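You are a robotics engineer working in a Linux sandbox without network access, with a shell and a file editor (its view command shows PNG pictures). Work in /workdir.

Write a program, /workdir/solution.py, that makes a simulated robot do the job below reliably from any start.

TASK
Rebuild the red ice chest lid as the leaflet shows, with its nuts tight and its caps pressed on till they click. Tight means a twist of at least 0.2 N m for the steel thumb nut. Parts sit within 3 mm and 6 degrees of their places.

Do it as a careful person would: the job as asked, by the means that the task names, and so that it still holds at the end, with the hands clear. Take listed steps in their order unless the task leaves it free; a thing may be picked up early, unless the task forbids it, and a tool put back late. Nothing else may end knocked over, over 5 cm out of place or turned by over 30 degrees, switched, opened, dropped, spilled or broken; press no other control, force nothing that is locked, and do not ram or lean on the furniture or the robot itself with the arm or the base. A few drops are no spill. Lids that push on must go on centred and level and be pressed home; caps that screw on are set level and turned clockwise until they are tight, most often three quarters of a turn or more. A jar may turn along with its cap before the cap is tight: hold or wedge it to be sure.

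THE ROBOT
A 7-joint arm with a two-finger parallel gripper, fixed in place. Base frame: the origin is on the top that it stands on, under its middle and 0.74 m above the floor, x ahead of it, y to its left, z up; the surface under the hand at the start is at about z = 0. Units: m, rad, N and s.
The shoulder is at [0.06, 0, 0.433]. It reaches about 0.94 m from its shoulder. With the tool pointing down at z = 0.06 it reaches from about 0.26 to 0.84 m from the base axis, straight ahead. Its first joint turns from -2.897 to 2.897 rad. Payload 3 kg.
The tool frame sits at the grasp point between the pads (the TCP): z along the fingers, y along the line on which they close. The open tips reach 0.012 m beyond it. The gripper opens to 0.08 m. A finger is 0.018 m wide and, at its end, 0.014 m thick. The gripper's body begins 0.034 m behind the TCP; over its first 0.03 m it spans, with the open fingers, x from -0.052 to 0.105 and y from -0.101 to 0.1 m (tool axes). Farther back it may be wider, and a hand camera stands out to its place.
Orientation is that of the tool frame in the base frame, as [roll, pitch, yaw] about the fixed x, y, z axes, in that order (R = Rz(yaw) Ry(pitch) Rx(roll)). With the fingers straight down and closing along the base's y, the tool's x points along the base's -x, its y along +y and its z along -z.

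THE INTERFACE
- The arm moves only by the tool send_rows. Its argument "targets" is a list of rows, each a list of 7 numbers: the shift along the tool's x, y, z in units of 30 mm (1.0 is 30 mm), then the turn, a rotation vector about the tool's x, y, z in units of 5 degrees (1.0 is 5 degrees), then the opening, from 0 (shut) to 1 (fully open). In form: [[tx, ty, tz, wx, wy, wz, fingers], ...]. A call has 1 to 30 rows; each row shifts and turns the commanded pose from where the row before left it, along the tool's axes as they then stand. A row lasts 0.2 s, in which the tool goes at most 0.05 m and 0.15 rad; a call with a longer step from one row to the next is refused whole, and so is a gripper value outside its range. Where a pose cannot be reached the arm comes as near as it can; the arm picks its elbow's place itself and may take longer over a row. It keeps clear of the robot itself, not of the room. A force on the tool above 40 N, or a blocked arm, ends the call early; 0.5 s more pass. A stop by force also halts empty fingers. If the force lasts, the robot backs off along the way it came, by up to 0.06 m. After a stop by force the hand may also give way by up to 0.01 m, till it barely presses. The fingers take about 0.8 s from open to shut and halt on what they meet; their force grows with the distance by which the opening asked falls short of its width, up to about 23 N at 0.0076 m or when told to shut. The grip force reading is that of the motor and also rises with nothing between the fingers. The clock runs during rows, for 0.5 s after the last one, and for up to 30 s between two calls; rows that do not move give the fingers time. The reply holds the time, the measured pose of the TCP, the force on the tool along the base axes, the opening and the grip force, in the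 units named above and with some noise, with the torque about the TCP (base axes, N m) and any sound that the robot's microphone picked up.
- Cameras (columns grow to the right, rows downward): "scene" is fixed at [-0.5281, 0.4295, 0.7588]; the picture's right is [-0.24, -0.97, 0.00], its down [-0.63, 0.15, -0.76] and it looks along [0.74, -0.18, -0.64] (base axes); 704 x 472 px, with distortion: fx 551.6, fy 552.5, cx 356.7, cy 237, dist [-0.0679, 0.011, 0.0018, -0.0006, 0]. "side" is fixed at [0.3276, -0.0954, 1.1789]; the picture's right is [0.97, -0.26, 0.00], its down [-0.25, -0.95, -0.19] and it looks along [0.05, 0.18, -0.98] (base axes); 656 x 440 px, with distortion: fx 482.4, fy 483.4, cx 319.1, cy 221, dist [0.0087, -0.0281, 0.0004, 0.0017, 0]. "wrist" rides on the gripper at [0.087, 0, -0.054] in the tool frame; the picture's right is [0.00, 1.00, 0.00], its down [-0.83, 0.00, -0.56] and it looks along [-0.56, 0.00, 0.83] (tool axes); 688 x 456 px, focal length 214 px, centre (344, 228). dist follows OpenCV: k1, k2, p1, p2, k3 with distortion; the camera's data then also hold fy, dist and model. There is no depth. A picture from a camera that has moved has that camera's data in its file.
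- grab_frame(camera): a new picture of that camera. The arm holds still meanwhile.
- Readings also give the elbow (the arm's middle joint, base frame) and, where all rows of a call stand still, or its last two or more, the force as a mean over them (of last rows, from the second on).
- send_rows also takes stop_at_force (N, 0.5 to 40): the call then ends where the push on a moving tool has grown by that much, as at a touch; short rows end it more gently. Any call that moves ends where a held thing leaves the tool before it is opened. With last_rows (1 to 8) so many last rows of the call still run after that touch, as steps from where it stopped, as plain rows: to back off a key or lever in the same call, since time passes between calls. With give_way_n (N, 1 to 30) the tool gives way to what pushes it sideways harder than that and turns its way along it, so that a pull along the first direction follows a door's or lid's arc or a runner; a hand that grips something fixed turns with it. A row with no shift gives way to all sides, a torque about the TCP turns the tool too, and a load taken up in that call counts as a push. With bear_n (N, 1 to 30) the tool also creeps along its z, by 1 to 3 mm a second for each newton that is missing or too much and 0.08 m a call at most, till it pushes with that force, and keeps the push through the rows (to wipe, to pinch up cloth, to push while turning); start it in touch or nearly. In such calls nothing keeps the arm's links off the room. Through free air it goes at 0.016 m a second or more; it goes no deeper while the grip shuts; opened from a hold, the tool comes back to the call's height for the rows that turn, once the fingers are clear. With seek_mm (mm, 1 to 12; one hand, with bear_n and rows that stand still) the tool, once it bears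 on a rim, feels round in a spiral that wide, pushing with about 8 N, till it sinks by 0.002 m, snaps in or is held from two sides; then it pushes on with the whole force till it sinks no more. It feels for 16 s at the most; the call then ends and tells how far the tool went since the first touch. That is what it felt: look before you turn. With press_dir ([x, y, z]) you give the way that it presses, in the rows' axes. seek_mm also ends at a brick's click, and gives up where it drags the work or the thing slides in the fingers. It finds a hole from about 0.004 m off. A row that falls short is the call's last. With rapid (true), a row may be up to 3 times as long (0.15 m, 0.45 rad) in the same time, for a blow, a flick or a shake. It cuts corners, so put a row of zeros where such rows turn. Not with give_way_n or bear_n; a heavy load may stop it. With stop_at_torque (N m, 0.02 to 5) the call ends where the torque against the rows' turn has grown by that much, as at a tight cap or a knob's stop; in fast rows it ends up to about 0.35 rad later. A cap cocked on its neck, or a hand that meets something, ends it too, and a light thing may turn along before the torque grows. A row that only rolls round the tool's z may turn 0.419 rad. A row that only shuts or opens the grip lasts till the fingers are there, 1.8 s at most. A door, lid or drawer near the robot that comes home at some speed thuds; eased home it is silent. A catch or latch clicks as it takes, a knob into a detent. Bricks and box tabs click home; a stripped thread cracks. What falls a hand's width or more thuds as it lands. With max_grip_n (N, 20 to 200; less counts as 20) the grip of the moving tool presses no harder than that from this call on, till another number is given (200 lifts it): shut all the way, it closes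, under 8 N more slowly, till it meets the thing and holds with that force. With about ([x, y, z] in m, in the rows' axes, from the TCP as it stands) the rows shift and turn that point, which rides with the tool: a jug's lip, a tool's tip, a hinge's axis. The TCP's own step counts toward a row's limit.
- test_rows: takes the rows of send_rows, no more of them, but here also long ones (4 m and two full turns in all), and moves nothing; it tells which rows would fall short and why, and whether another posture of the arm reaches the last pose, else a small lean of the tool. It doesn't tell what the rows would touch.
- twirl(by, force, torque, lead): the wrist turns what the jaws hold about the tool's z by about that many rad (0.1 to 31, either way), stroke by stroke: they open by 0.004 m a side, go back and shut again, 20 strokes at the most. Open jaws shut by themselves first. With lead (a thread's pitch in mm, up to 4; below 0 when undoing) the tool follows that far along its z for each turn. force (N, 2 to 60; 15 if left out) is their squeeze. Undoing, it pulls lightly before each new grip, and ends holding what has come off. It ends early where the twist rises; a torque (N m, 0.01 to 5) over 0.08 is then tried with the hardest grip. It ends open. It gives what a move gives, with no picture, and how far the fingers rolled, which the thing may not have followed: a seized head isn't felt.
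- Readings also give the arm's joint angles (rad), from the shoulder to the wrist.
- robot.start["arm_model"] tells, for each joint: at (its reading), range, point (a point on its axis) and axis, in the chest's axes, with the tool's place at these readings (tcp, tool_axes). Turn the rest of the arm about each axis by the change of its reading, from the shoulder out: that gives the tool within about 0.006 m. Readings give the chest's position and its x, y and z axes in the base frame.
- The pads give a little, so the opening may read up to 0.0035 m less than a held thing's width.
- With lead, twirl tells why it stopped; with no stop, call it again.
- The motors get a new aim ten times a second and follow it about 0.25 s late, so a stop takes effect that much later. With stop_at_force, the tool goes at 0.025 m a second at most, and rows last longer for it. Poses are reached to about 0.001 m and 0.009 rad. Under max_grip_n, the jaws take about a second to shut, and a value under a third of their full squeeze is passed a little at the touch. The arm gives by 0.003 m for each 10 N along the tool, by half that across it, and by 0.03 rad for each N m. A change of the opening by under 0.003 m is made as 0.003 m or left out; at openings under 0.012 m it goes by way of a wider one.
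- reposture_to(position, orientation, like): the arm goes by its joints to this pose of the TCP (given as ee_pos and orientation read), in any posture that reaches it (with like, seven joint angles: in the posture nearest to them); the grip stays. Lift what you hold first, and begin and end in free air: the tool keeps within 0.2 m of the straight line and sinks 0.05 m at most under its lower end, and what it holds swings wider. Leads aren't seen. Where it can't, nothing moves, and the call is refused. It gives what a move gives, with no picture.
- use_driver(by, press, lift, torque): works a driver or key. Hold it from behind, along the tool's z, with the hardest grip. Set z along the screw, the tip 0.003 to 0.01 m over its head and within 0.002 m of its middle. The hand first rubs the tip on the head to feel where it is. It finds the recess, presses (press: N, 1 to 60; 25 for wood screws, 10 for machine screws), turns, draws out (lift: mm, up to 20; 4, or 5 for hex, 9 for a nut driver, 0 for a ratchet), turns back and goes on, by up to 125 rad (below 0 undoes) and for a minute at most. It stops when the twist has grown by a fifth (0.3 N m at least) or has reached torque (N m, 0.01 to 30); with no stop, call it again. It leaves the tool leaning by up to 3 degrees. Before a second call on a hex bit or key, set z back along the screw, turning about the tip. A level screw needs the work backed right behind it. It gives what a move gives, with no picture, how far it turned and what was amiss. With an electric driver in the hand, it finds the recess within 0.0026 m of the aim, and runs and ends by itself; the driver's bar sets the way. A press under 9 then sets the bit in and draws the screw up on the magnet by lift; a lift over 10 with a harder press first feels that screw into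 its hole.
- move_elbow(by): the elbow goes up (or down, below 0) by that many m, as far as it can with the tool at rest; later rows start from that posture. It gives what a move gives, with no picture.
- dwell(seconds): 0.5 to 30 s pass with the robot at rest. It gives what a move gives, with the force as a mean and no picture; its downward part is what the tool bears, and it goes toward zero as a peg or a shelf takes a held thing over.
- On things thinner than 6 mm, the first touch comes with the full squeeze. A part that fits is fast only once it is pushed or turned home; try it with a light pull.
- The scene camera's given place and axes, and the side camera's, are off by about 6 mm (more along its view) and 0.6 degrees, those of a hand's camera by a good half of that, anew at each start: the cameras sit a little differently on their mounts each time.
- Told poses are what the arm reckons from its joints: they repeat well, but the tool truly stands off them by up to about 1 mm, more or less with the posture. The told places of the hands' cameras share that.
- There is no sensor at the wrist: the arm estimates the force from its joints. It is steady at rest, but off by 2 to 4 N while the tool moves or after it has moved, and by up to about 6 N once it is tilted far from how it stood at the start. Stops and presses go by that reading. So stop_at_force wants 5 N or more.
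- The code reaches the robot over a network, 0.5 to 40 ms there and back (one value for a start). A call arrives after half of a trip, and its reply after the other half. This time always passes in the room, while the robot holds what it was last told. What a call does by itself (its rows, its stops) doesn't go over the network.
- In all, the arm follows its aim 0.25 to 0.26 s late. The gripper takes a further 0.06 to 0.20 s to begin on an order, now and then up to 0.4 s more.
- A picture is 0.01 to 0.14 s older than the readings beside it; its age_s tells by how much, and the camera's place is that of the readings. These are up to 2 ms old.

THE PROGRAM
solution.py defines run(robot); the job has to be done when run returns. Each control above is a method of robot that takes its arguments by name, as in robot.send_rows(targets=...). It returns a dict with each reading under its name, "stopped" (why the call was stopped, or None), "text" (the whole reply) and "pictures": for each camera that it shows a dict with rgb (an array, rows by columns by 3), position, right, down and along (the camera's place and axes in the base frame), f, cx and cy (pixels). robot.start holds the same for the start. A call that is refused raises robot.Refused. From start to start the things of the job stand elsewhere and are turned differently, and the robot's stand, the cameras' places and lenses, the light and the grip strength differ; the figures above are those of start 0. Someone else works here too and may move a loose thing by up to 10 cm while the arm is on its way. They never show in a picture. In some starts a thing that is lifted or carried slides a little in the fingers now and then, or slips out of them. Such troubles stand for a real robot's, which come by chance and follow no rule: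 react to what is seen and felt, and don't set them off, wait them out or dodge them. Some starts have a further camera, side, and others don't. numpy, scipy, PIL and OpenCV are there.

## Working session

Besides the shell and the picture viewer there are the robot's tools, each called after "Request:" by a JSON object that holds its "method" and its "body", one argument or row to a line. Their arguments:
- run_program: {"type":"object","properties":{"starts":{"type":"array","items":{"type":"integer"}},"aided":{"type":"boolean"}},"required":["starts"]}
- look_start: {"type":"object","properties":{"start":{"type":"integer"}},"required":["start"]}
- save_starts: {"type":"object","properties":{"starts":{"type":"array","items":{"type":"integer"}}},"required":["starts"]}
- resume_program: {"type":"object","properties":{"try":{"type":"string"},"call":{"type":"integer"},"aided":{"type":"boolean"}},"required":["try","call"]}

Start 0 reads:
t: 0.0
ee_pos: [0.1343, 0.4667, 0.2535]
orientation: [3.14, 0.0, -3.14]
force: [0.0, 0.0, 0.0]
ft_torque: [0.0, 0.0, 0.0]
opening: 0.08
gripper_force: 0.1
joint angles: [1.401, 0.086, 0.012, 2.492, -0.002, 0.562, 1.412]
elbow: [0.0769, 0.1082, 0.7408]
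chest position: [-0.0, 0.0, 0.4331]
chest axes: [[1.0, -0.0004, 0.0], [0.0004, 1.0, 0.0], [0.0, 0.0, 1.0]]
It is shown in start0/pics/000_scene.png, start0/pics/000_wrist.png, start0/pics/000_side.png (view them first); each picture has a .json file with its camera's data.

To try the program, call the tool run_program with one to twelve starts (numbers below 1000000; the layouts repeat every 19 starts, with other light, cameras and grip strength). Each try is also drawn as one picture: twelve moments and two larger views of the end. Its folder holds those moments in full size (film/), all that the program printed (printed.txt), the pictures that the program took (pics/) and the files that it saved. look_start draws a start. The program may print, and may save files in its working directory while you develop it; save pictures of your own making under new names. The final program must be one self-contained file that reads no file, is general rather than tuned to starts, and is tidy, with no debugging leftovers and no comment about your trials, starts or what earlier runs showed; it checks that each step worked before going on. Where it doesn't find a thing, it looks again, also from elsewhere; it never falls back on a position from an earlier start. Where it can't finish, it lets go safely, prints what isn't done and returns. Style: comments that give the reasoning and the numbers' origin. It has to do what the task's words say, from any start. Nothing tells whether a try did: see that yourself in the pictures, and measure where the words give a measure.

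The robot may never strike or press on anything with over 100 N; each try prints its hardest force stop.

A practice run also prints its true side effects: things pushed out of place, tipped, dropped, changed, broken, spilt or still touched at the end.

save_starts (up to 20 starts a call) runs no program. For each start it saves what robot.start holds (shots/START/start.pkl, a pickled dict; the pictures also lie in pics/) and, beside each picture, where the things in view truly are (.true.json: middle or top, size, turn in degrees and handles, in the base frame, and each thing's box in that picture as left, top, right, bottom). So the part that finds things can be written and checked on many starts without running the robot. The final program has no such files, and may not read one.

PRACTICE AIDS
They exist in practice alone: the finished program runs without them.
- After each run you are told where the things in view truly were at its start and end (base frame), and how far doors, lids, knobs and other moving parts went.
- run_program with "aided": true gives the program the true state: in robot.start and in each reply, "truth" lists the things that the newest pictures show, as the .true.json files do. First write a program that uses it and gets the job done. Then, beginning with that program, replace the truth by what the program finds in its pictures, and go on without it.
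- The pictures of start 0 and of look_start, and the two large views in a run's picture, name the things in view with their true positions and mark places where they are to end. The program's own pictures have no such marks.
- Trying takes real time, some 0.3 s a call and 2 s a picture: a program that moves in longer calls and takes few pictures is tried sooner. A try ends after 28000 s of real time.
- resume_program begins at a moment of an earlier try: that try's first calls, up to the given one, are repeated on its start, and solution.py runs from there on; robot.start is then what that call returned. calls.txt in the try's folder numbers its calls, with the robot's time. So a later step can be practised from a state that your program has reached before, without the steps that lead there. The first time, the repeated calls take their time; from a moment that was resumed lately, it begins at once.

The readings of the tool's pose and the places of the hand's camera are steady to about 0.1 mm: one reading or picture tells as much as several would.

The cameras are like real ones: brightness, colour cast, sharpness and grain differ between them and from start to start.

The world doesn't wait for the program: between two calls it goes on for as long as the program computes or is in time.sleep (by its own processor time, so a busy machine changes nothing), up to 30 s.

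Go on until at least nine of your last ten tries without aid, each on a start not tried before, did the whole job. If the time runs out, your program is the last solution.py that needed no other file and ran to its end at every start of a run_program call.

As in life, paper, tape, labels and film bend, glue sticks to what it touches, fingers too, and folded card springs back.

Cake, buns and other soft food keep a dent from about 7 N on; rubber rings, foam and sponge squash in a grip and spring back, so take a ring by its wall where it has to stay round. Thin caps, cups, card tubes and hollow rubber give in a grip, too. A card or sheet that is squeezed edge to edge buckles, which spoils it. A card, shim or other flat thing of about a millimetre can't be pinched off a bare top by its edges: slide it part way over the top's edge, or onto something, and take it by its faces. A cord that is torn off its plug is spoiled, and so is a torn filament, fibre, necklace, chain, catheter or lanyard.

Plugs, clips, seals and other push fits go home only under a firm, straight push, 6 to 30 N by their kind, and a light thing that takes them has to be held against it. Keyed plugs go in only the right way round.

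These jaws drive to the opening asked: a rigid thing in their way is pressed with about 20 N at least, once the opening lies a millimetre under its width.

```bash
cd /workdir; ls -laR . | head -50; cat start0/pics/*.json; nproc; free -g; python3 -V
```

```text
.:
total 16
drwxr-xr-x  4 agent agent 4096 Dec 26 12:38 .
drwxr-xr-x 22 root  root  4096 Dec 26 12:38 ..
drwxr-xr-x  2 agent agent 4096 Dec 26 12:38 pics
drwxr-xr-x  3 agent agent 4096 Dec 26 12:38 start0

./pics:
total 8
drwxr-xr-x 2 agent agent 4096 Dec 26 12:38 .
drwxr-xr-x 4 agent agent 4096 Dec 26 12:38 ..

./start0:
total 12
drwxr-xr-x 3 agent agent 4096 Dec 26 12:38 .
drwxr-xr-x 4 agent agent 4096 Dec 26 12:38 ..
drwxr-xr-x 2 agent agent 4096 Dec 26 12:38 pics

./start0/pics:
total 1336
drwxr-xr-x 2 agent agent   4096 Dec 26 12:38 .
drwxr-xr-x 3 agent agent   4096 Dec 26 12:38 ..
-rw-r--r-- 1 agent agent    278 Jan  1  1970 000_scene.json
-rw-r--r-- 1 agent agent 515659 Jan  1  1970 000_scene.png
-rw-r--r-- 1 agent agent    275 Jan  1  1970 000_side.json
-rw-r--r-- 1 agent agent 351427 Jan  1  1970 000_side.png
-rw-r--r-- 1 agent agent    192 Jan  1  1970 000_wrist.json
-rw-r--r-- 1 agent agent 475794 Jan  1  1970 000_wrist.png
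{"position": [-0.5281, 0.4295, 0.7588], "right": [-0.2372, -0.9715, 0.0], "down": [-0.6262, 0.1529, -0.7645], "along": [0.7427, -0.1813, -0.6446], "f": 551.6, "cx": 356.7, "cy": 237.0, "fy": 552.5, "dist": [-0.0679, 0.011, 0.0018, -0.0006, 0], "model": "radial", "age_s": 0.111}{"position": [0.3276, -0.0954, 1.1789], "right": [0.9668, -0.2557, 0.0], "down": [-0.2511, -0.9495, -0.1882], "along": [0.0481, 0.1819, -0.9821], "f": 482.4, "cx": 319.1, "cy": 221.0, "fy": 483.4, "dist": [0.0087, -0.0281, 0.0004, 0.0017, 0], "model": "radial", "age_s": 0.1}{"position": [0.0467, 0.4661, 0.3078], "right": [-0.0024, 1.0, 0.0032], "down": [0.826, 0.0002, 0.5636], "along": [0.5636, 0.004, -0.826], "f": 213.8, "cx": 344.0, "cy": 228.0, "age_s": 0.045}2
               total        used        free      shared  buff/cache   available
Mem:               3           0           3           0           0           3
Swap:              0           0           0
Python 3.13.15
```

View /workdir/start0/pics/000_scene.png

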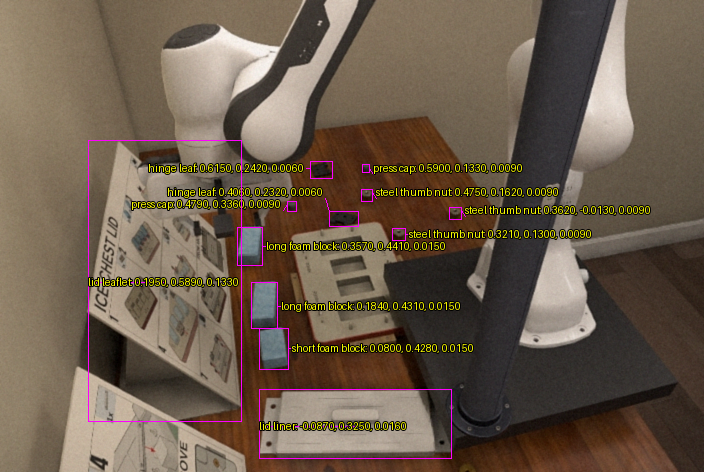

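View /workdir/start0/pics/000_wrist.png

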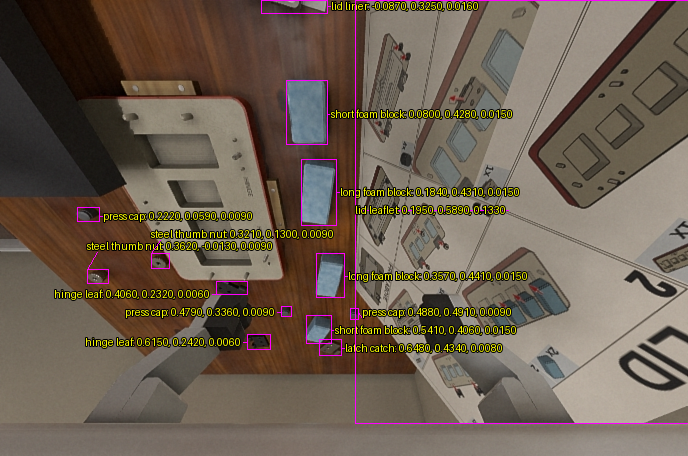

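View /workdir/start0/pics/000_side.png

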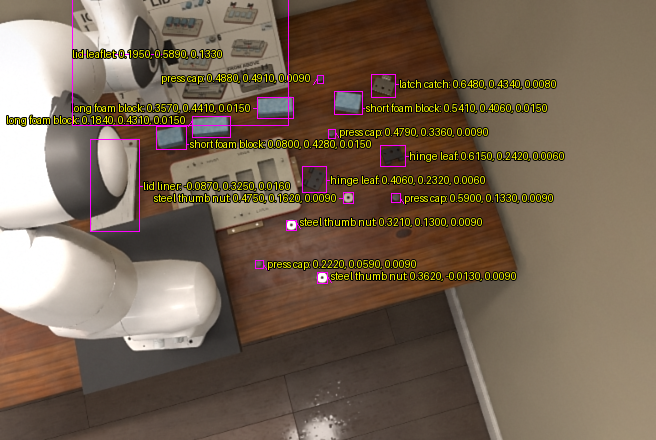

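Request:
{"method": "save_starts", "body": {
  "starts": [0,1,2,3,4,5,6,7,8,9,10,11,12,13,14,15,16,17,18]
}}

```text
shots/0: start.pkl, pics/000_scene.true.json, pics/000_wrist.true.json, pics/000_side.true.json
shots/1: start.pkl, pics/000_scene.true.json, pics/000_wrist.true.json, pics/000_side.true.json
shots/2: start.pkl, pics/000_scene.true.json, pics/000_wrist.true.json, pics/000_side.true.json
shots/3: start.pkl, pics/000_scene.true.json, pics/000_wrist.true.json, pics/000_side.true.json
shots/4: start.pkl, pics/000_scene.true.json, pics/000_wrist.true.json, pics/000_side.true.json
shots/5: start.pkl, pics/000_scene.true.json, pics/000_wrist.true.json, pics/000_side.true.json
shots/6: start.pkl, pics/000_scene.true.json, pics/000_wrist.true.json, pics/000_side.true.json
shots/7: start.pkl, pics/000_scene.true.json, pics/000_wrist.true.json, pics/000_side.true.json
shots/8: start.pkl, pics/000_scene.true.json, pics/000_wrist.true.json, pics/000_side.true.json
shots/9: start.pkl, pics/000_scene.true.json, pics/000_wrist.true.json, pics/000_side.true.json
shots/10: start.pkl, pics/000_scene.true.json, pics/000_wrist.true.json, pics/000_side.true.json
shots/11: start.pkl, pics/000_scene.true.json, pics/000_wrist.true.json, pics/000_side.true.json
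shots/12: start.pkl, pics/000_scene.true.json, pics/000_wrist.true.json, pics/000_side.true.json
shots/13: start.pkl, pics/000_scene.true.json, pics/000_wrist.true.json, pics/000_side.true.json
shots/14: start.pkl, pics/000_scene.true.json, pics/000_wrist.true.json, pics/000_side.true.json
shots/15: start.pkl, pics/000_scene.true.json, pics/000_wrist.true.json, pics/000_side.true.json
shots/16: start.pkl, pics/000_scene.true.json, pics/000_wrist.true.json, pics/000_side.true.json
shots/17: start.pkl, pics/000_scene.true.json, pics/000_wrist.true.json, pics/000_side.true.json
shots/18: start.pkl, pics/000_scene.true.json, pics/000_wrist.true.json, pics/000_side.true.json
```

```bash
cd /workdir; ls shots/0 shots/0/pics; for c in scene wrist side; do cat shots/0/pics/000_$c.true.json; echo; done; python3 -c "
import pickle
d=pickle.load(open('shots/0/start.pkl','rb'))
for k,v in d.items():
    if k=='pictures':
        for c,p in v.items(): print(c,{a:(b if a!='rgb' else b.shape) for a,b in p.items()})
    else: print(k,v)
"; pip list 2>/dev/null
```

```text
shots/0:
pics
start.pkl

shots/0/pics:
000_scene.json
000_scene.png
000_scene.true.json
000_side.json
000_side.png
000_side.true.json
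000_wrist.json
000_wrist.png
000_wrist.true.json
{"time_s": 0.0, "things": [{"name": "long foam block", "centre": [0.357, 0.441, 0.015], "size": [0.041, 0.09, 0.03], "yaw": 79.0, "tilt": 0, "foot_top_z": [0.0, 0.03], "box": [237, 227, 262, 265]}, {"name": "short foam block", "centre": [0.08, 0.428, 0.015], "size": [0.041, 0.064, 0.03], "yaw": 89.0, "tilt": 0, "foot_top_z": [0.0, 0.03], "box": [259, 328, 288, 369]}, {"name": "short foam block", "centre": [0.541, 0.406, 0.015], "size": [0.041, 0.064, 0.03], "yaw": -114.0, "tilt": 0, "foot_top_z": [0.0, 0.03]}, {"name": "long foam block", "centre": [0.184, 0.431, 0.015], "size": [0.041, 0.09, 0.03], "yaw": 80.0, "tilt": 0, "foot_top_z": [0.0, 0.03], "box": [251, 282, 277, 328]}, {"name": "lid liner", "centre": [-0.087, 0.325, 0.016], "size": [0.282, 0.105, 0.032], "yaw": 77.0, "tilt": 0, "foot_top_z": [0.0, 0.032], "box": [259, 389, 451, 458]}, {"name": "hinge leaf", "centre": [0.406, 0.232, 0.006], "size": [0.05, 0.044, 0.012], "yaw": 51.0, "tilt": 0, "foot_top_z": [0.0, 0.012], "box": [329, 211, 358, 226]}, {"name": "hinge leaf", "centre": [0.615, 0.242, 0.006], "size": [0.05, 0.044, 0.012], "yaw": -177.0, "tilt": 0, "foot_top_z": [0.0, 0.012], "box": [310, 161, 332, 178]}, {"name": "latch catch", "centre": [0.648, 0.434, 0.008], "size": [0.052, 0.048, 0.015], "yaw": 145.0, "tilt": 0, "foot_top_z": [0.0, 0.015]}, {"name": "steel thumb nut", "centre": [0.475, 0.162, 0.009], "size": [0.025, 0.025, 0.018], "yaw": -116.0, "tilt": 0, "foot_top_z": [0.0, 0.018], "box": [361, 189, 372, 201]}, {"name": "steel thumb nut", "centre": [0.362, -0.013, 0.009], "size": [0.025, 0.025, 0.018], "yaw": 170.0, "tilt": 0, "foot_top_z": [0.0, 0.018], "box": [449, 207, 461, 219]}, {"name": "steel thumb nut", "centre": [0.321, 0.13, 0.009], "size":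 [0.025, 0.025, 0.018], "yaw": 109.0, "tilt": 0, "foot_top_z": [0.0, 0.018], "box": [392, 228, 405, 240]}, {"name": "press cap", "centre": [0.59, 0.133, 0.009], "size": [0.018, 0.018, 0.017], "yaw": -41.0, "tilt": 0, "foot_top_z": [0.0, 0.017], "box": [362, 164, 369, 172]}, {"name": "press cap", "centre": [0.488, 0.491, 0.009], "size": [0.018, 0.018, 0.017], "yaw": -64.0, "tilt": 0, "foot_top_z": [0.0, 0.017]}, {"name": "press cap", "centre": [0.479, 0.336, 0.009], "size": [0.018, 0.018, 0.017], "yaw": 142.0, "tilt": 0, "foot_top_z": [0.0, 0.017], "box": [287, 201, 296, 211]}, {"name": "press cap", "centre": [0.222, 0.059, 0.009], "size": [0.018, 0.018, 0.017], "yaw": -100.0, "tilt": 0, "foot_top_z": [0.0, 0.017]}, {"name": "lid leaflet", "centre": [0.195, 0.589, 0.133], "size": [0.42, 0.193, 0.265], "yaw": 0.0, "tilt": 0, "foot_top_z": [0.0, 0.265], "box": [88, 140, 241, 421]}]}
{"time_s": 0.0, "things": [{"name": "long foam block", "centre": [0.357, 0.441, 0.015], "size": [0.041, 0.09, 0.03], "yaw": 79.0, "tilt": 0, "foot_top_z": [0.0, 0.03], "box": [316, 253, 344, 297]}, {"name": "short foam block", "centre": [0.08, 0.428, 0.015], "size": [0.041, 0.064, 0.03], "yaw": 89.0, "tilt": 0, "foot_top_z": [0.0, 0.03], "box": [286, 80, 327, 144]}, {"name": "short foam block", "centre": [0.541, 0.406, 0.015], "size": [0.041, 0.064, 0.03], "yaw": -114.0, "tilt": 0, "foot_top_z": [0.0, 0.03], "box": [306, 315, 331, 343]}, {"name": "long foam block", "centre": [0.184, 0.431, 0.015], "size": [0.041, 0.09, 0.03], "yaw": 80.0, "tilt": 0, "foot_top_z": [0.0, 0.03], "box": [301, 159, 336, 225]}, {"name": "lid liner", "centre": [-0.087, 0.325, 0.016], "size": [0.282, 0.105, 0.032], "yaw": 77.0, "tilt": 0, "foot_top_z": [0.0, 0.032], "box": [261, 0, 327, 13]}, {"name": "hinge leaf", "centre":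 [0.406, 0.232, 0.006], "size": [0.05, 0.044, 0.012], "yaw": 51.0, "tilt": 0, "foot_top_z": [0.0, 0.012], "box": [216, 281, 247, 294]}, {"name": "hinge leaf", "centre": [0.615, 0.242, 0.006], "size": [0.05, 0.044, 0.012], "yaw": -177.0, "tilt": 0, "foot_top_z": [0.0, 0.012], "box": [247, 334, 270, 349]}, {"name": "latch catch", "centre": [0.648, 0.434, 0.008], "size": [0.052, 0.048, 0.015], "yaw": 145.0, "tilt": 0, "foot_top_z": [0.0, 0.015], "box": [319, 339, 341, 355]}, {"name": "steel thumb nut", "centre": [0.475, 0.162, 0.009], "size": [0.025, 0.025, 0.018], "yaw": -116.0, "tilt": 0, "foot_top_z": [0.0, 0.018]}, {"name": "steel thumb nut", "centre": [0.362, -0.013, 0.009], "size": [0.025, 0.025, 0.018], "yaw": 170.0, "tilt": 0, "foot_top_z": [0.0, 0.018], "box": [87, 269, 108, 283]}, {"name": "steel thumb nut", "centre": [0.321, 0.13, 0.009], "size": [0.025, 0.025, 0.018], "yaw": 109.0, "tilt": 0, "foot_top_z": [0.0, 0.018], "box": [151, 253, 169, 268]}, {"name": "press cap", "centre": [0.59, 0.133, 0.009], "size": [0.018, 0.018, 0.017], "yaw": -41.0, "tilt": 0, "foot_top_z": [0.0, 0.017]}, {"name": "press cap", "centre": [0.488, 0.491, 0.009], "size": [0.018, 0.018, 0.017], "yaw": -64.0, "tilt": 0, "foot_top_z": [0.0, 0.017], "box": [350, 308, 358, 319]}, {"name": "press cap", "centre": [0.479, 0.336, 0.009], "size": [0.018, 0.018, 0.017], "yaw": 142.0, "tilt": 0, "foot_top_z": [0.0, 0.017], "box": [281, 306, 291, 316]}, {"name": "press cap", "centre": [0.222, 0.059, 0.009], "size": [0.018, 0.018, 0.017], "yaw": -100.0, "tilt": 0, "foot_top_z": [0.0, 0.017], "box": [77, 207, 99, 221]}, {"name": "lid leaflet", "centre": [0.195, 0.589, 0.133], "size": [0.42, 0.193, 0.265], "yaw": 0.0, "tilt": 0, "foot_top_z": [0.0, 0.265], "box": [355, 0, 688, 423]}]}
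{"time_s": 0.0, "things": [{"name": "long foam block", "centre": [0.357, 0.441, 0.015], "size": [0.041, 0.09, 0.03], "yaw": 79.0, "tilt": 0, "foot_top_z": [0.0, 0.03], "box": [257, 97, 293, 118]}, {"name": "short foam block", "centre": [0.08, 0.428, 0.015], "size": [0.041, 0.064, 0.03], "yaw": 89.0, "tilt": 0, "foot_top_z": [0.0, 0.03], "box": [156, 126, 186, 149]}, {"name": "short foam block", "centre": [0.541, 0.406, 0.015], "size": [0.041, 0.064, 0.03], "yaw": -114.0, "tilt": 0, "foot_top_z": [0.0, 0.03], "box": [334, 91, 362, 114]}, {"name": "long foam block", "centre": [0.184, 0.431, 0.015], "size": [0.041, 0.09, 0.03], "yaw": 80.0, "tilt": 0, "foot_top_z": [0.0, 0.03], "box": [192, 116, 230, 137]}, {"name": "lid liner", "centre": [-0.087, 0.325, 0.016], "size": [0.282, 0.105, 0.032], "yaw": 77.0, "tilt": 0, "foot_top_z": [0.0, 0.032], "box": [90, 139, 139, 231]}, {"name": "hinge leaf", "centre": [0.406, 0.232, 0.006], "size": [0.05, 0.044, 0.012], "yaw": 51.0, "tilt": 0, "foot_top_z": [0.0, 0.012], "box": [302, 166, 326, 192]}, {"name": "hinge leaf", "centre": [0.615, 0.242, 0.006], "size": [0.05, 0.044, 0.012], "yaw": -177.0, "tilt": 0, "foot_top_z": [0.0, 0.012], "box": [380, 145, 405, 166]}, {"name": "latch catch", "centre": [0.648, 0.434, 0.008], "size": [0.052, 0.048, 0.015], "yaw": 145.0, "tilt": 0, "foot_top_z": [0.0, 0.015], "box": [371, 74, 395, 97]}, {"name": "steel thumb nut", "centre": [0.475, 0.162, 0.009], "size": [0.025, 0.025, 0.018], "yaw": -116.0, "tilt": 0, "foot_top_z": [0.0, 0.018], "box": [343, 192, 353, 203]}, {"name": "steel thumb nut", "centre": [0.362, -0.013, 0.009], "size": [0.025, 0.025, 0.018], "yaw": 170.0, "tilt": 0, "foot_top_z": [0.0, 0.018], "box": [317, 272, 327, 283]}, {"name": "steel thumb nut", "centre": [0.321, 0.13, 0.009],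 "size": [0.025, 0.025, 0.018], "yaw": 109.0, "tilt": 0, "foot_top_z": [0.0, 0.018], "box": [286, 220, 296, 230]}, {"name": "press cap", "centre": [0.59, 0.133, 0.009], "size": [0.018, 0.018, 0.017], "yaw": -41.0, "tilt": 0, "foot_top_z": [0.0, 0.017], "box": [391, 193, 400, 202]}, {"name": "press cap", "centre": [0.488, 0.491, 0.009], "size": [0.018, 0.018, 0.017], "yaw": -64.0, "tilt": 0, "foot_top_z": [0.0, 0.017], "box": [317, 75, 323, 83]}, {"name": "press cap", "centre": [0.479, 0.336, 0.009], "size": [0.018, 0.018, 0.017], "yaw": 142.0, "tilt": 0, "foot_top_z": [0.0, 0.017], "box": [328, 129, 335, 138]}, {"name": "press cap", "centre": [0.222, 0.059, 0.009], "size": [0.018, 0.018, 0.017], "yaw": -100.0, "tilt": 0, "foot_top_z": [0.0, 0.017], "box": [255, 260, 263, 268]}, {"name": "lid leaflet", "centre": [0.195, 0.589, 0.133], "size": [0.42, 0.193, 0.265], "yaw": 0.0, "tilt": 0, "foot_top_z": [0.0, 0.265], "box": [72, -11, 288, 125]}]}
stopped None
text t: 0.0
ee_pos: [0.1343, 0.4667, 0.2535]
orientation: [3.14, 0.0, -3.14]
force: [0.0, 0.0, 0.0]
ft_torque: [0.0, 0.0, 0.0]
opening: 0.08
gripper_force: 0.1
joint angles: [1.401, 0.086, 0.012, 2.492, -0.002, 0.562, 1.412]
elbow: [0.0769, 0.1082, 0.7408]
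chest position: [-0.0, 0.0, 0.4331]
chest axes: [[1.0, -0.0004, 0.0], [0.0004, 1.0, 0.0], [0.0, 0.0, 1.0]]
t 0.0
ee_pos [0.1343, 0.4667, 0.2535]
orientation [3.14, 0.0, -3.14]
force [0.0, 0.0, 0.0]
ft_torque [0.0, 0.0, 0.0]
opening 0.08
gripper_force 0.1
joint angles [1.401, 0.086, 0.012, 2.492, -0.002, 0.562, 1.412]
elbow [0.0769, 0.1082, 0.7408]
chest position [-0.0, 0.0, 0.4331]
chest axes [[1.0, -0.0004, 0.0], [0.0004, 1.0, 0.0], [0.0, 0.0, 1.0]]
scene {'position': array([-0.5281,  0.4295,  0.7588]), 'right': array([-0.2372, -0.9715,  0.    ]), 'down': array([-0.6262,  0.1529, -0.7645]), 'along': array([ 0.7427, -0.1813, -0.6446]), 'f': 551.6, 'cx': 356.7, 'cy': 237.0, 'fy': 552.5, 'dist': array([-0.0679,  0.011 ,  0.0018, -0.0006,  0.    ]), 'model': 'radial', 'age_s': 0.111, 'rgb': (472, 704, 3)}
wrist {'position': array([0.0467, 0.4661, 0.3078]), 'right': array([-0.0024,  1.    ,  0.0032]), 'down': array([8.260e-01, 2.000e-04, 5.636e-01]), 'along': array([ 0.5636,  0.004 , -0.826 ]), 'f': 213.8, 'cx': 344.0, 'cy': 228.0, 'age_s': 0.045, 'rgb': (456, 688, 3)}
side {'position': array([ 0.3276, -0.0954,  1.1789]), 'right': array([ 0.9668, -0.2557,  0.    ]), 'down': array([-0.2511, -0.9495, -0.1882]), 'along': array([ 0.0481,  0.1819, -0.9821]), 'f': 482.4, 'cx': 319.1, 'cy': 221.0, 'fy': 483.4, 'dist': array([ 0.0087, -0.0281,  0.0004,  0.0017,  0.    ]), 'model': 'radial', 'age_s': 0.1, 'rgb': (440, 656, 3)}
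arm_model {'at': [1.40185, 0.085, 0.01152, 2.49285, -0.00157, 0.56165, 1.41267], 'range': [[-2.86234, 2.86234], [-1.72788, 1.72788], [-2.86234, 2.86234], [0.10472, 3.03687], [-2.86234, 2.86234], [-0.57596, 3.12414], [-3.64774, 2.07694]], 'point': [[0.06, 0.0, 0.0], [0.06, 0.0, 0.0], [0.0645, 0.0265, 0.3149], [0.0774, 0.1076, 0.3079], [0.1202, 0.3792, 0.0274], [0.1202, 0.3792, 0.0274], [0.1339, 0.4664, -0.0794]], 'axis': [[0.0, 0.0, 1.0], [-0.9858, 0.1682, 0.0], [0.0143, 0.0837, 0.9964], [-0.9876, 0.1568, 0.001], [0.083, 0.5279, -0.8453], [-0.9878, 0.1555, 0.0001], [0.0002, 0.0021, -1.0]], 'slides': [False, False, False, False, False, False, False], 'tcp': [0.134, 0.4666, -0.1794], 'tool_axes': [[-1.0, -0.0021, -0.0002], [-0.0021, 1.0, 0.0021], [0.0002, 0.0021, -1.0]]}
```

```bash
cd /workdir; python3 -c "
import pickle,json,glob
import numpy as np
from PIL import Image
for s in range(19):
    d=pickle.load(open(f'shots/{s}/start.pkl','rb'))
    print(s,d['ee_pos'],d['orientation'],d['joint angles'],list(d['pictures']),[ (p['rgb'].shape,p['f'],np.round(p['position'],2).tolist()) for p in d['pictures'].values()], d['chest position'])
    t=json.load(open(f'shots/{s}/pics/000_scene.true.json'))
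    for th in t['things']: print('    ',th['name'],th['centre'],th['size'],th['yaw'],th['tilt'])
" > starts.txt; head -150 starts.txt; python3 -c "import cv2,scipy,numpy;print(cv2.__version__,scipy.__version__,numpy.__version__)"; python3 -c "import matplotlib"
```

```text
0 [0.1343, 0.4667, 0.2535] [3.14, 0.0, -3.14] [1.401, 0.086, 0.012, 2.492, -0.002, 0.562, 1.412] ['scene', 'wrist', 'side'] [((472, 704, 3), 551.6, [-0.53, 0.43, 0.76]), ((456, 688, 3), 213.8, [0.05, 0.47, 0.31]), ((440, 656, 3), 482.4, [0.33, -0.1, 1.18])] [-0.0, 0.0, 0.4331]
     long foam block [0.357, 0.441, 0.015] [0.041, 0.09, 0.03] 79.0 0
     short foam block [0.08, 0.428, 0.015] [0.041, 0.064, 0.03] 89.0 0
     short foam block [0.541, 0.406, 0.015] [0.041, 0.064, 0.03] -114.0 0
     long foam block [0.184, 0.431, 0.015] [0.041, 0.09, 0.03] 80.0 0
     lid liner [-0.087, 0.325, 0.016] [0.282, 0.105, 0.032] 77.0 0
     hinge leaf [0.406, 0.232, 0.006] [0.05, 0.044, 0.012] 51.0 0
     hinge leaf [0.615, 0.242, 0.006] [0.05, 0.044, 0.012] -177.0 0
     latch catch [0.648, 0.434, 0.008] [0.052, 0.048, 0.015] 145.0 0
     steel thumb nut [0.475, 0.162, 0.009] [0.025, 0.025, 0.018] -116.0 0
     steel thumb nut [0.362, -0.013, 0.009] [0.025, 0.025, 0.018] 170.0 0
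     steel thumb nut [0.321, 0.13, 0.009] [0.025, 0.025, 0.018] 109.0 0
     press cap [0.59, 0.133, 0.009] [0.018, 0.018, 0.017] -41.0 0
     press cap [0.488, 0.491, 0.009] [0.018, 0.018, 0.017] -64.0 0
     press cap [0.479, 0.336, 0.009] [0.018, 0.018, 0.017] 142.0 0
     press cap [0.222, 0.059, 0.009] [0.018, 0.018, 0.017] -100.0 0
     lid leaflet [0.195, 0.589, 0.133] [0.42, 0.193, 0.265] 0.0 0
1 [0.3646, -0.2786, 0.3178] [3.141, 0.0, 3.14] [-0.74, -0.225, -0.002, 2.648, 0.0, 0.721, -0.738] ['scene', 'wrist', 'side'] [((472, 704, 3), 515.3, [0.96, 0.3, 0.63]), ((456, 688, 3), 213.8, [0.28, -0.28, 0.37]), ((440, 656, 3), 449.5, [0.14, -0.39, 1.08])] [-0.0001, 0.0001, 0.433]
     long foam block [0.297, -0.432, 0.015] [0.041, 0.09, 0.03] 104.0 0
     short foam block [0.562, -0.426, 0.015] [0.041, 0.064, 0.03] 52.0 0
     short foam block [0.089, -0.339, 0.015] [0.041, 0.064, 0.03] 168.0 0
     long foam block [0.44, -0.455, 0.015] [0.041, 0.09, 0.03] -100.0 0
     lid liner [0.665, -0.207, 0.016] [0.282, 0.105, 0.032] -82.0 0
     hinge leaf [0.168, -0.351, 0.006] [0.05, 0.044, 0.012] -118.0 0
     hinge leaf [0.202, -0.432, 0.006] [0.05, 0.044, 0.012] -23.0 0
     latch catch [0.123, -0.461, 0.008] [0.052, 0.048, 0.015] 94.0 0
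     steel thumb nut [0.024, -0.517, 0.009] [0.025, 0.025, 0.018] -73.0 0
     steel thumb nut [0.153, -0.176, 0.009] [0.025, 0.025, 0.018] 125.0 0
     steel thumb nut [0.172, -0.065, 0.009] [0.025, 0.025, 0.018] 107.0 0
     press cap [0.239, -0.001, 0.009] [0.018, 0.018, 0.017] -6.0 0
     press cap [0.238, -0.115, 0.009] [0.018, 0.018, 0.017] -51.0 0
     press cap [0.139, -0.251, 0.009] [0.018, 0.018, 0.017] -85.0 0
     press cap [-0.037, -0.28, 0.009] [0.018, 0.018, 0.017] -124.0 0
     lid shell [0.39, -0.26, 0.022] [0.296, 0.196, 0.043] 180.0 0
2 [0.2548, -0.3409, 0.2812] [-3.142, 0.0, -3.14] [-1.047, -0.194, -0.005, 2.737, -0.002, 0.599, -1.052] ['scene', 'wrist', 'side'] [((472, 704, 3), 500.6, [0.65, -0.58, 0.93]), ((456, 688, 3), 213.8, [0.17, -0.34, 0.34]), ((440, 656, 3), 604.8, [0.13, -0.39, 1.37])] [0.0, 0.0001, 0.4331]
     long foam block [0.608, -0.007, 0.015] [0.041, 0.09, 0.03] 45.0 0
     short foam block [0.433, 0.163, 0.015] [0.041, 0.064, 0.03] 77.0 0
     short foam block [0.721, -0.149, 0.015] [0.041, 0.064, 0.03] 100.0 0
     long foam block [0.532, 0.089, 0.015] [0.041, 0.09, 0.03] 68.0 0
     lid liner [0.289, 0.189, 0.016] [0.282, 0.105, 0.032] 46.0 0
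     hinge leaf [0.687, -0.307, 0.006] [0.05, 0.044, 0.012] -47.0 0
     hinge leaf [0.89, -0.026, 0.006] [0.05, 0.044, 0.012] 145.0 0
     latch catch [0.649, -0.215, 0.008] [0.052, 0.048, 0.015] -1.0 0
     steel thumb nut [0.539, -0.269, 0.009] [0.025, 0.025, 0.018] 46.0 0
     steel thumb nut [0.595, -0.167, 0.009] [0.025, 0.025, 0.018] 129.0 0
     steel thumb nut [0.674, -0.059, 0.009] [0.025, 0.025, 0.018] -19.0 0
     press cap [0.448, -0.31, 0.009] [0.018, 0.018, 0.017] -110.0 0
     press cap [0.48, -0.462, 0.009] [0.018, 0.018, 0.017] -103.0 0
     press cap [0.74, -0.346, 0.009] [0.018, 0.018, 0.017] 51.0 0
     press cap [0.427, -0.248, 0.009] [0.018, 0.018, 0.017] -48.0 0
     lid shell [0.438, -0.071, 0.022] [0.296, 0.196, 0.043] -45.0 0
3 [0.0638, 0.5335, 0.258] [-3.142, 0.0, -3.141] [1.789, 0.227, -0.223, 2.278, 0.084, 0.644, 1.504] ['scene', 'wrist', 'side'] [((472, 704, 3), 288.0, [0.4, 0.5, 0.56]), ((456, 688, 3), 213.8, [-0.02, 0.53, 0.31]), ((440, 656, 3), 493.1, [0.35, 0.27, 1.08])] [0.0, 0.0, 0.4329]
     long foam block [0.361, 0.505, 0.015] [0.041, 0.09, 0.03] 166.0 0
     short foam block [-0.207, 0.418, 0.015] [0.041, 0.064, 0.03] 98.0 0
     short foam block [0.158, 0.445, 0.015] [0.041, 0.064, 0.03] -108.0 0
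     long foam block [0.051, 0.436, 0.015] [0.041, 0.09, 0.03] -43.0 0
     lid liner [-0.284, 0.2, 0.016] [0.282, 0.105, 0.032] 84.0 0
     hinge leaf [0.333, 0.248, 0.006] [0.05, 0.044, 0.012] 52.0 0
     hinge leaf [0.46, 0.208, 0.006] [0.05, 0.044, 0.012] 23.0 0
     latch catch [0.247, 0.262, 0.008] [0.052, 0.048, 0.015] -131.0 0
     steel thumb nut [0.222, 0.079, 0.009] [0.025, 0.025, 0.018] -166.0 0
     steel thumb nut [0.316, 0.394, 0.009] [0.025, 0.025, 0.018] 149.0 0
     steel thumb nut [0.252, 0.35, 0.009] [0.025, 0.025, 0.018] 161.0 0
     press cap [0.187, 0.358, 0.009] [0.018, 0.018, 0.017] 121.0 0
     press cap [0.355, 0.164, 0.009] [0.018, 0.018, 0.017] -69.0 0
     press cap [0.278, 0.479, 0.009] [0.018, 0.018, 0.017] -4.0 0
     press cap [0.304, 0.072, 0.009] [0.018, 0.018, 0.017] 111.0 0
     lid leaflet [0.007, 0.596, 0.133] [0.42, 0.193, 0.265] 0.0 0
4 [0.375, -0.3069, 0.2947] [3.14, -0.002, 3.14] [-0.74, -0.094, -0.031, 2.58, -0.003, 0.66, -0.768] ['scene', 'wrist', 'side'] [((472, 704, 3), 563.9, [1.01, 0.06, 0.88]), ((456, 688, 3), 213.8, [0.29, -0.31, 0.35]), ((440, 656, 3), 604.8, [0.41, -0.29, 1.48])] [-0.0, -0.0, 0.433]
     long foam block [0.318, -0.429, 0.015] [0.041, 0.09, 0.03] -82.0 0
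     short foam block [0.543, -0.402, 0.015] [0.041, 0.064, 0.03] 96.0 0
     short foam block [0.137, -0.324, 0.015] [0.041, 0.064, 0.03] -103.0 0
     long foam block [0.435, -0.432, 0.015] [0.041, 0.09, 0.03] -121.0 0
     lid liner [0.671, -0.233, 0.016] [0.282, 0.105, 0.032] -99.0 0
     hinge leaf [0.375, -0.066, 0.006] [0.05, 0.044, 0.012] -27.0 0
     hinge leaf [0.254, 0.042, 0.006] [0.05, 0.044, 0.012] -132.0 0
     latch catch [0.034, -0.212, 0.008] [0.052, 0.048, 0.015] -153.0 0
     steel thumb nut [0.121, -0.243, 0.009] [0.025, 0.025, 0.018] 44.0 0
     steel thumb nut [0.225, -0.417, 0.009] [0.025, 0.025, 0.018] 73.0 0
     steel thumb nut [0.045, -0.146, 0.009] [0.025, 0.025, 0.018] 43.0 0
     press cap [0.207, -0.334, 0.009] [0.018, 0.018, 0.017] 38.0 0
     press cap [0.301, -0.038, 0.009] [0.018, 0.018, 0.017] -18.0 0
     press cap [0.071, -0.397, 0.009] [0.018, 0.018, 0.017] 58.0 0
     press cap [0.047, -0.445, 0.009] [0.018, 0.018, 0.017] 121.0 0
     lid shell [0.39, -0.26, 0.022] [0.296, 0.196, 0.043] 180.0 0
5 [0.4849, 0.2426, 0.3044] [-3.14, -0.002, 3.142] [0.518, 0.017, 0.0, 2.41, 0.0, 0.717, 0.52] ['scene', 'wrist', 'side'] [((472, 704, 3), 448.6, [0.21, -0.42, 0.92]), ((456, 688, 3), 213.8, [0.4, 0.24, 0.36]), ((440, 656, 3), 598.1, [0.42, 0.15, 1.06])] [0.0001, -0.0, 0.4331]
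     long foam block [0.378, 0.252, 0.015] [0.041, 0.09, 0.03] 41.0 0
     short foam block [0.196, 0.422, 0.015] [0.041, 0.064, 0.03] 154.0 0
     short foam block [0.313, -0.003, 0.015] [0.041, 0.064, 0.03] 152.0 0
     long foam block [0.266, 0.307, 0.015] [0.041, 0.09, 0.03] 58.0 0
     lid liner [-0.011, 0.311, 0.016] [0.282, 0.105, 0.032] 48.0 0
     hinge leaf [0.286, -0.091, 0.006] [0.05, 0.044, 0.012] 49.0 0
     hinge leaf [0.432, -0.172, 0.006] [0.05, 0.044, 0.012] 73.0 0
     latch catch [0.437, 0.13, 0.008] [0.052, 0.048, 0.015] -36.0 0
     steel thumb nut [0.436, -0.024, 0.009] [0.025, 0.025, 0.018] -161.0 0
     steel thumb nut [0.373, 0.092, 0.009] [0.025, 0.025, 0.018] 54.0 0
     steel thumb nut [0.171, -0.055, 0.009] [0.025, 0.025, 0.018] -87.0 0
     press cap [0.38, -0.032, 0.009] [0.018, 0.018, 0.017] -51.0 0
     press cap [0.565, 0.075, 0.009] [0.018, 0.018, 0.017] 4.0 0
     press cap [0.393, -0.092, 0.009] [0.018, 0.018, 0.017] 7.0 0
     press cap [0.48, 0.073, 0.009] [0.018, 0.018, 0.017] 147.0 0
     lid leaflet [0.425, 0.411, 0.133] [0.42, 0.193, 0.265] -45.0 0
6 [0.4852, -0.0032, 0.2855] [3.141, 0.0, 3.141] [0.115, -0.115, -0.126, 2.632, -0.024, 0.623, 0.01] ['scene', 'wrist', 'side'] [((472, 704, 3), 446.0, [-0.17, -0.38, 0.94]), ((456, 688, 3), 213.8, [0.4, -0.0, 0.34]), ((440, 656, 3), 551.7, [0.08, 0.33, 1.11])] [0.0, -0.0, 0.433]
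     long foam block [0.415, 0.007, 0.015] [0.041, 0.09, 0.03] -2.0 0
     short foam block [0.408, 0.234, 0.015] [0.041, 0.064, 0.03] 1.0 0
     short foam block [0.422, -0.101, 0.015] [0.041, 0.064, 0.03] -2.0 0
     long foam block [0.415, 0.127, 0.015] [0.041, 0.09, 0.03] -3.0 0
     lid liner [0.25, 0.371, 0.016] [0.282, 0.105, 0.032] -15.0 0
     hinge leaf [0.447, -0.268, 0.006] [0.05, 0.044, 0.012] 66.0 0
     hinge leaf [0.319, -0.208, 0.006] [0.05, 0.044, 0.012] 71.0 0
     latch catch [0.568, -0.25, 0.008] [0.052, 0.048, 0.015] 177.0 0
     steel thumb nut [0.193, -0.12, 0.009] [0.025, 0.025, 0.018] -8.0 0
     steel thumb nut [0.139, -0.279, 0.009] [0.025, 0.025, 0.018] -56.0 0
     steel thumb nut [0.491, -0.097, 0.009] [0.025, 0.025, 0.018] 72.0 0
     press cap [0.23, -0.235, 0.009] [0.018, 0.018, 0.017] 125.0 0
     press cap [0.309, -0.135, 0.009] [0.018, 0.018, 0.017] 72.0 0
     press cap [0.266, -0.118, 0.009] [0.018, 0.018, 0.017] -98.0 0
     press cap [0.355, -0.098, 0.009] [0.018, 0.018, 0.017] 134.0 0
     lid leaflet [0.576, 0.157, 0.133] [0.42, 0.193, 0.265] -87.0 0
7 [0.2245, -0.3702, 0.3193] [3.141, 0.0, -3.14] [-1.136, -0.253, -0.017, 2.67, -0.005, 0.723, -1.15] ['scene', 'wrist', 'side'] [((472, 704, 3), 585.8, [0.46, -0.01, 1.05]), ((456, 688, 3), 213.8, [0.14, -0.37, 0.37]), ((440, 656, 3), 447.5, [0.1, 0.72, 0.62])] [-0.0002, 0.0001, 0.4331]
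     long foam block [0.429, -0.098, 0.015] [0.041, 0.09, 0.03] -88.0 0
     short foam block [0.43, 0.183, 0.015] [0.041, 0.064, 0.03] 94.0 0
     short foam block [0.417, -0.174, 0.015] [0.041, 0.064, 0.03] 147.0 0
     long foam block [0.422, 0.036, 0.015] [0.041, 0.09, 0.03] -103.0 0
     lid liner [0.223, 0.264, 0.016] [0.282, 0.105, 0.032] -10.0 0
     hinge leaf [0.169, -0.215, 0.006] [0.05, 0.044, 0.012] 123.0 0
     hinge leaf [0.311, -0.405, 0.006] [0.05, 0.044, 0.012] -64.0 0
     latch catch [0.521, -0.285, 0.008] [0.052, 0.048, 0.015] -37.0 0
     steel thumb nut [0.192, -0.42, 0.009] [0.025, 0.025, 0.018] 42.0 0
     steel thumb nut [0.186, -0.337, 0.009] [0.025, 0.025, 0.018] 124.0 0
     steel thumb nut [0.386, -0.379, 0.009] [0.025, 0.025, 0.018] 69.0 0
     press cap [0.251, -0.19, 0.009] [0.018, 0.018, 0.017] 177.0 0
     press cap [0.206, -0.278, 0.009] [0.018, 0.018, 0.017] -97.0 0
     press cap [0.286, -0.327, 0.009] [0.018, 0.018, 0.017] -63.0 0
     press cap [-0.011, -0.143, 0.009] [0.018, 0.018, 0.017] -1.0 0
8 [0.4942, 0.1972, 0.2527] [3.141, 0.0, -3.14] [0.435, 0.098, -0.009, 2.477, 0.002, 0.567, 0.424] ['scene', 'wrist', 'side'] [((472, 704, 3), 563.9, [-0.01, 0.61, 0.63]), ((456, 688, 3), 213.8, [0.41, 0.2, 0.31]), ((440, 656, 3), 470.2, [0.25, -0.28, 1.1])] [0.0001, -0.0001, 0.433]
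     long foam block [0.594, -0.006, 0.015] [0.041, 0.09, 0.03] 60.0 0
     short foam block [0.415, 0.194, 0.015] [0.041, 0.064, 0.03] -28.0 0
     short foam block [0.62, -0.106, 0.015] [0.041, 0.064, 0.03] 133.0 0
     long foam block [0.532, 0.092, 0.015] [0.041, 0.09, 0.03] 28.0 0
     lid liner [0.235, 0.197, 0.016] [0.282, 0.105, 0.032] 49.0 0
     hinge leaf [0.761, -0.117, 0.006] [0.05, 0.044, 0.012] -124.0 0
     hinge leaf [0.301, -0.206, 0.006] [0.05, 0.044, 0.012] 69.0 0
     latch catch [0.688, -0.142, 0.008] [0.052, 0.048, 0.015] -47.0 0
     steel thumb nut [0.817, -0.06, 0.009] [0.025, 0.025, 0.018] -1.0 0
     steel thumb nut [0.577, -0.275, 0.009] [0.025, 0.025, 0.018] -18.0 0
     steel thumb nut [0.753, -0.268, 0.009] [0.025, 0.025, 0.018] -151.0 0
     press cap [0.57, -0.187, 0.009] [0.018, 0.018, 0.017] 149.0 0
     press cap [0.61, -0.345, 0.009] [0.018, 0.018, 0.017] -75.0 0
     press cap [0.771, -0.042, 0.009] [0.018, 0.018, 0.017] 51.0 0
4.12.0 1.16.1 2.3.5Traceback (most recent call last):
  File "<string>", line 1, in <module>
    import matplotlib
ModuleNotFoundError: No module named 'matplotlib'
```

```bash
cd /workdir; python3 -c "
from PIL import Image
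for cam in ['side','scene','wrist']:
  for part in range(2):
    W=Image.new('RGB',(3*660,4*440))
    for i,s in enumerate(range(part*10,min(19,part*10+10))):
        im=Image.open(f'shots/{s}/pics/000_{cam}.png').resize((660,440))
        W.paste(im,((i%3)*660,(i//3)*440))
    W.save(f'/tmp/m_{cam}{part}.png')
"
```

```text
(no output)
```

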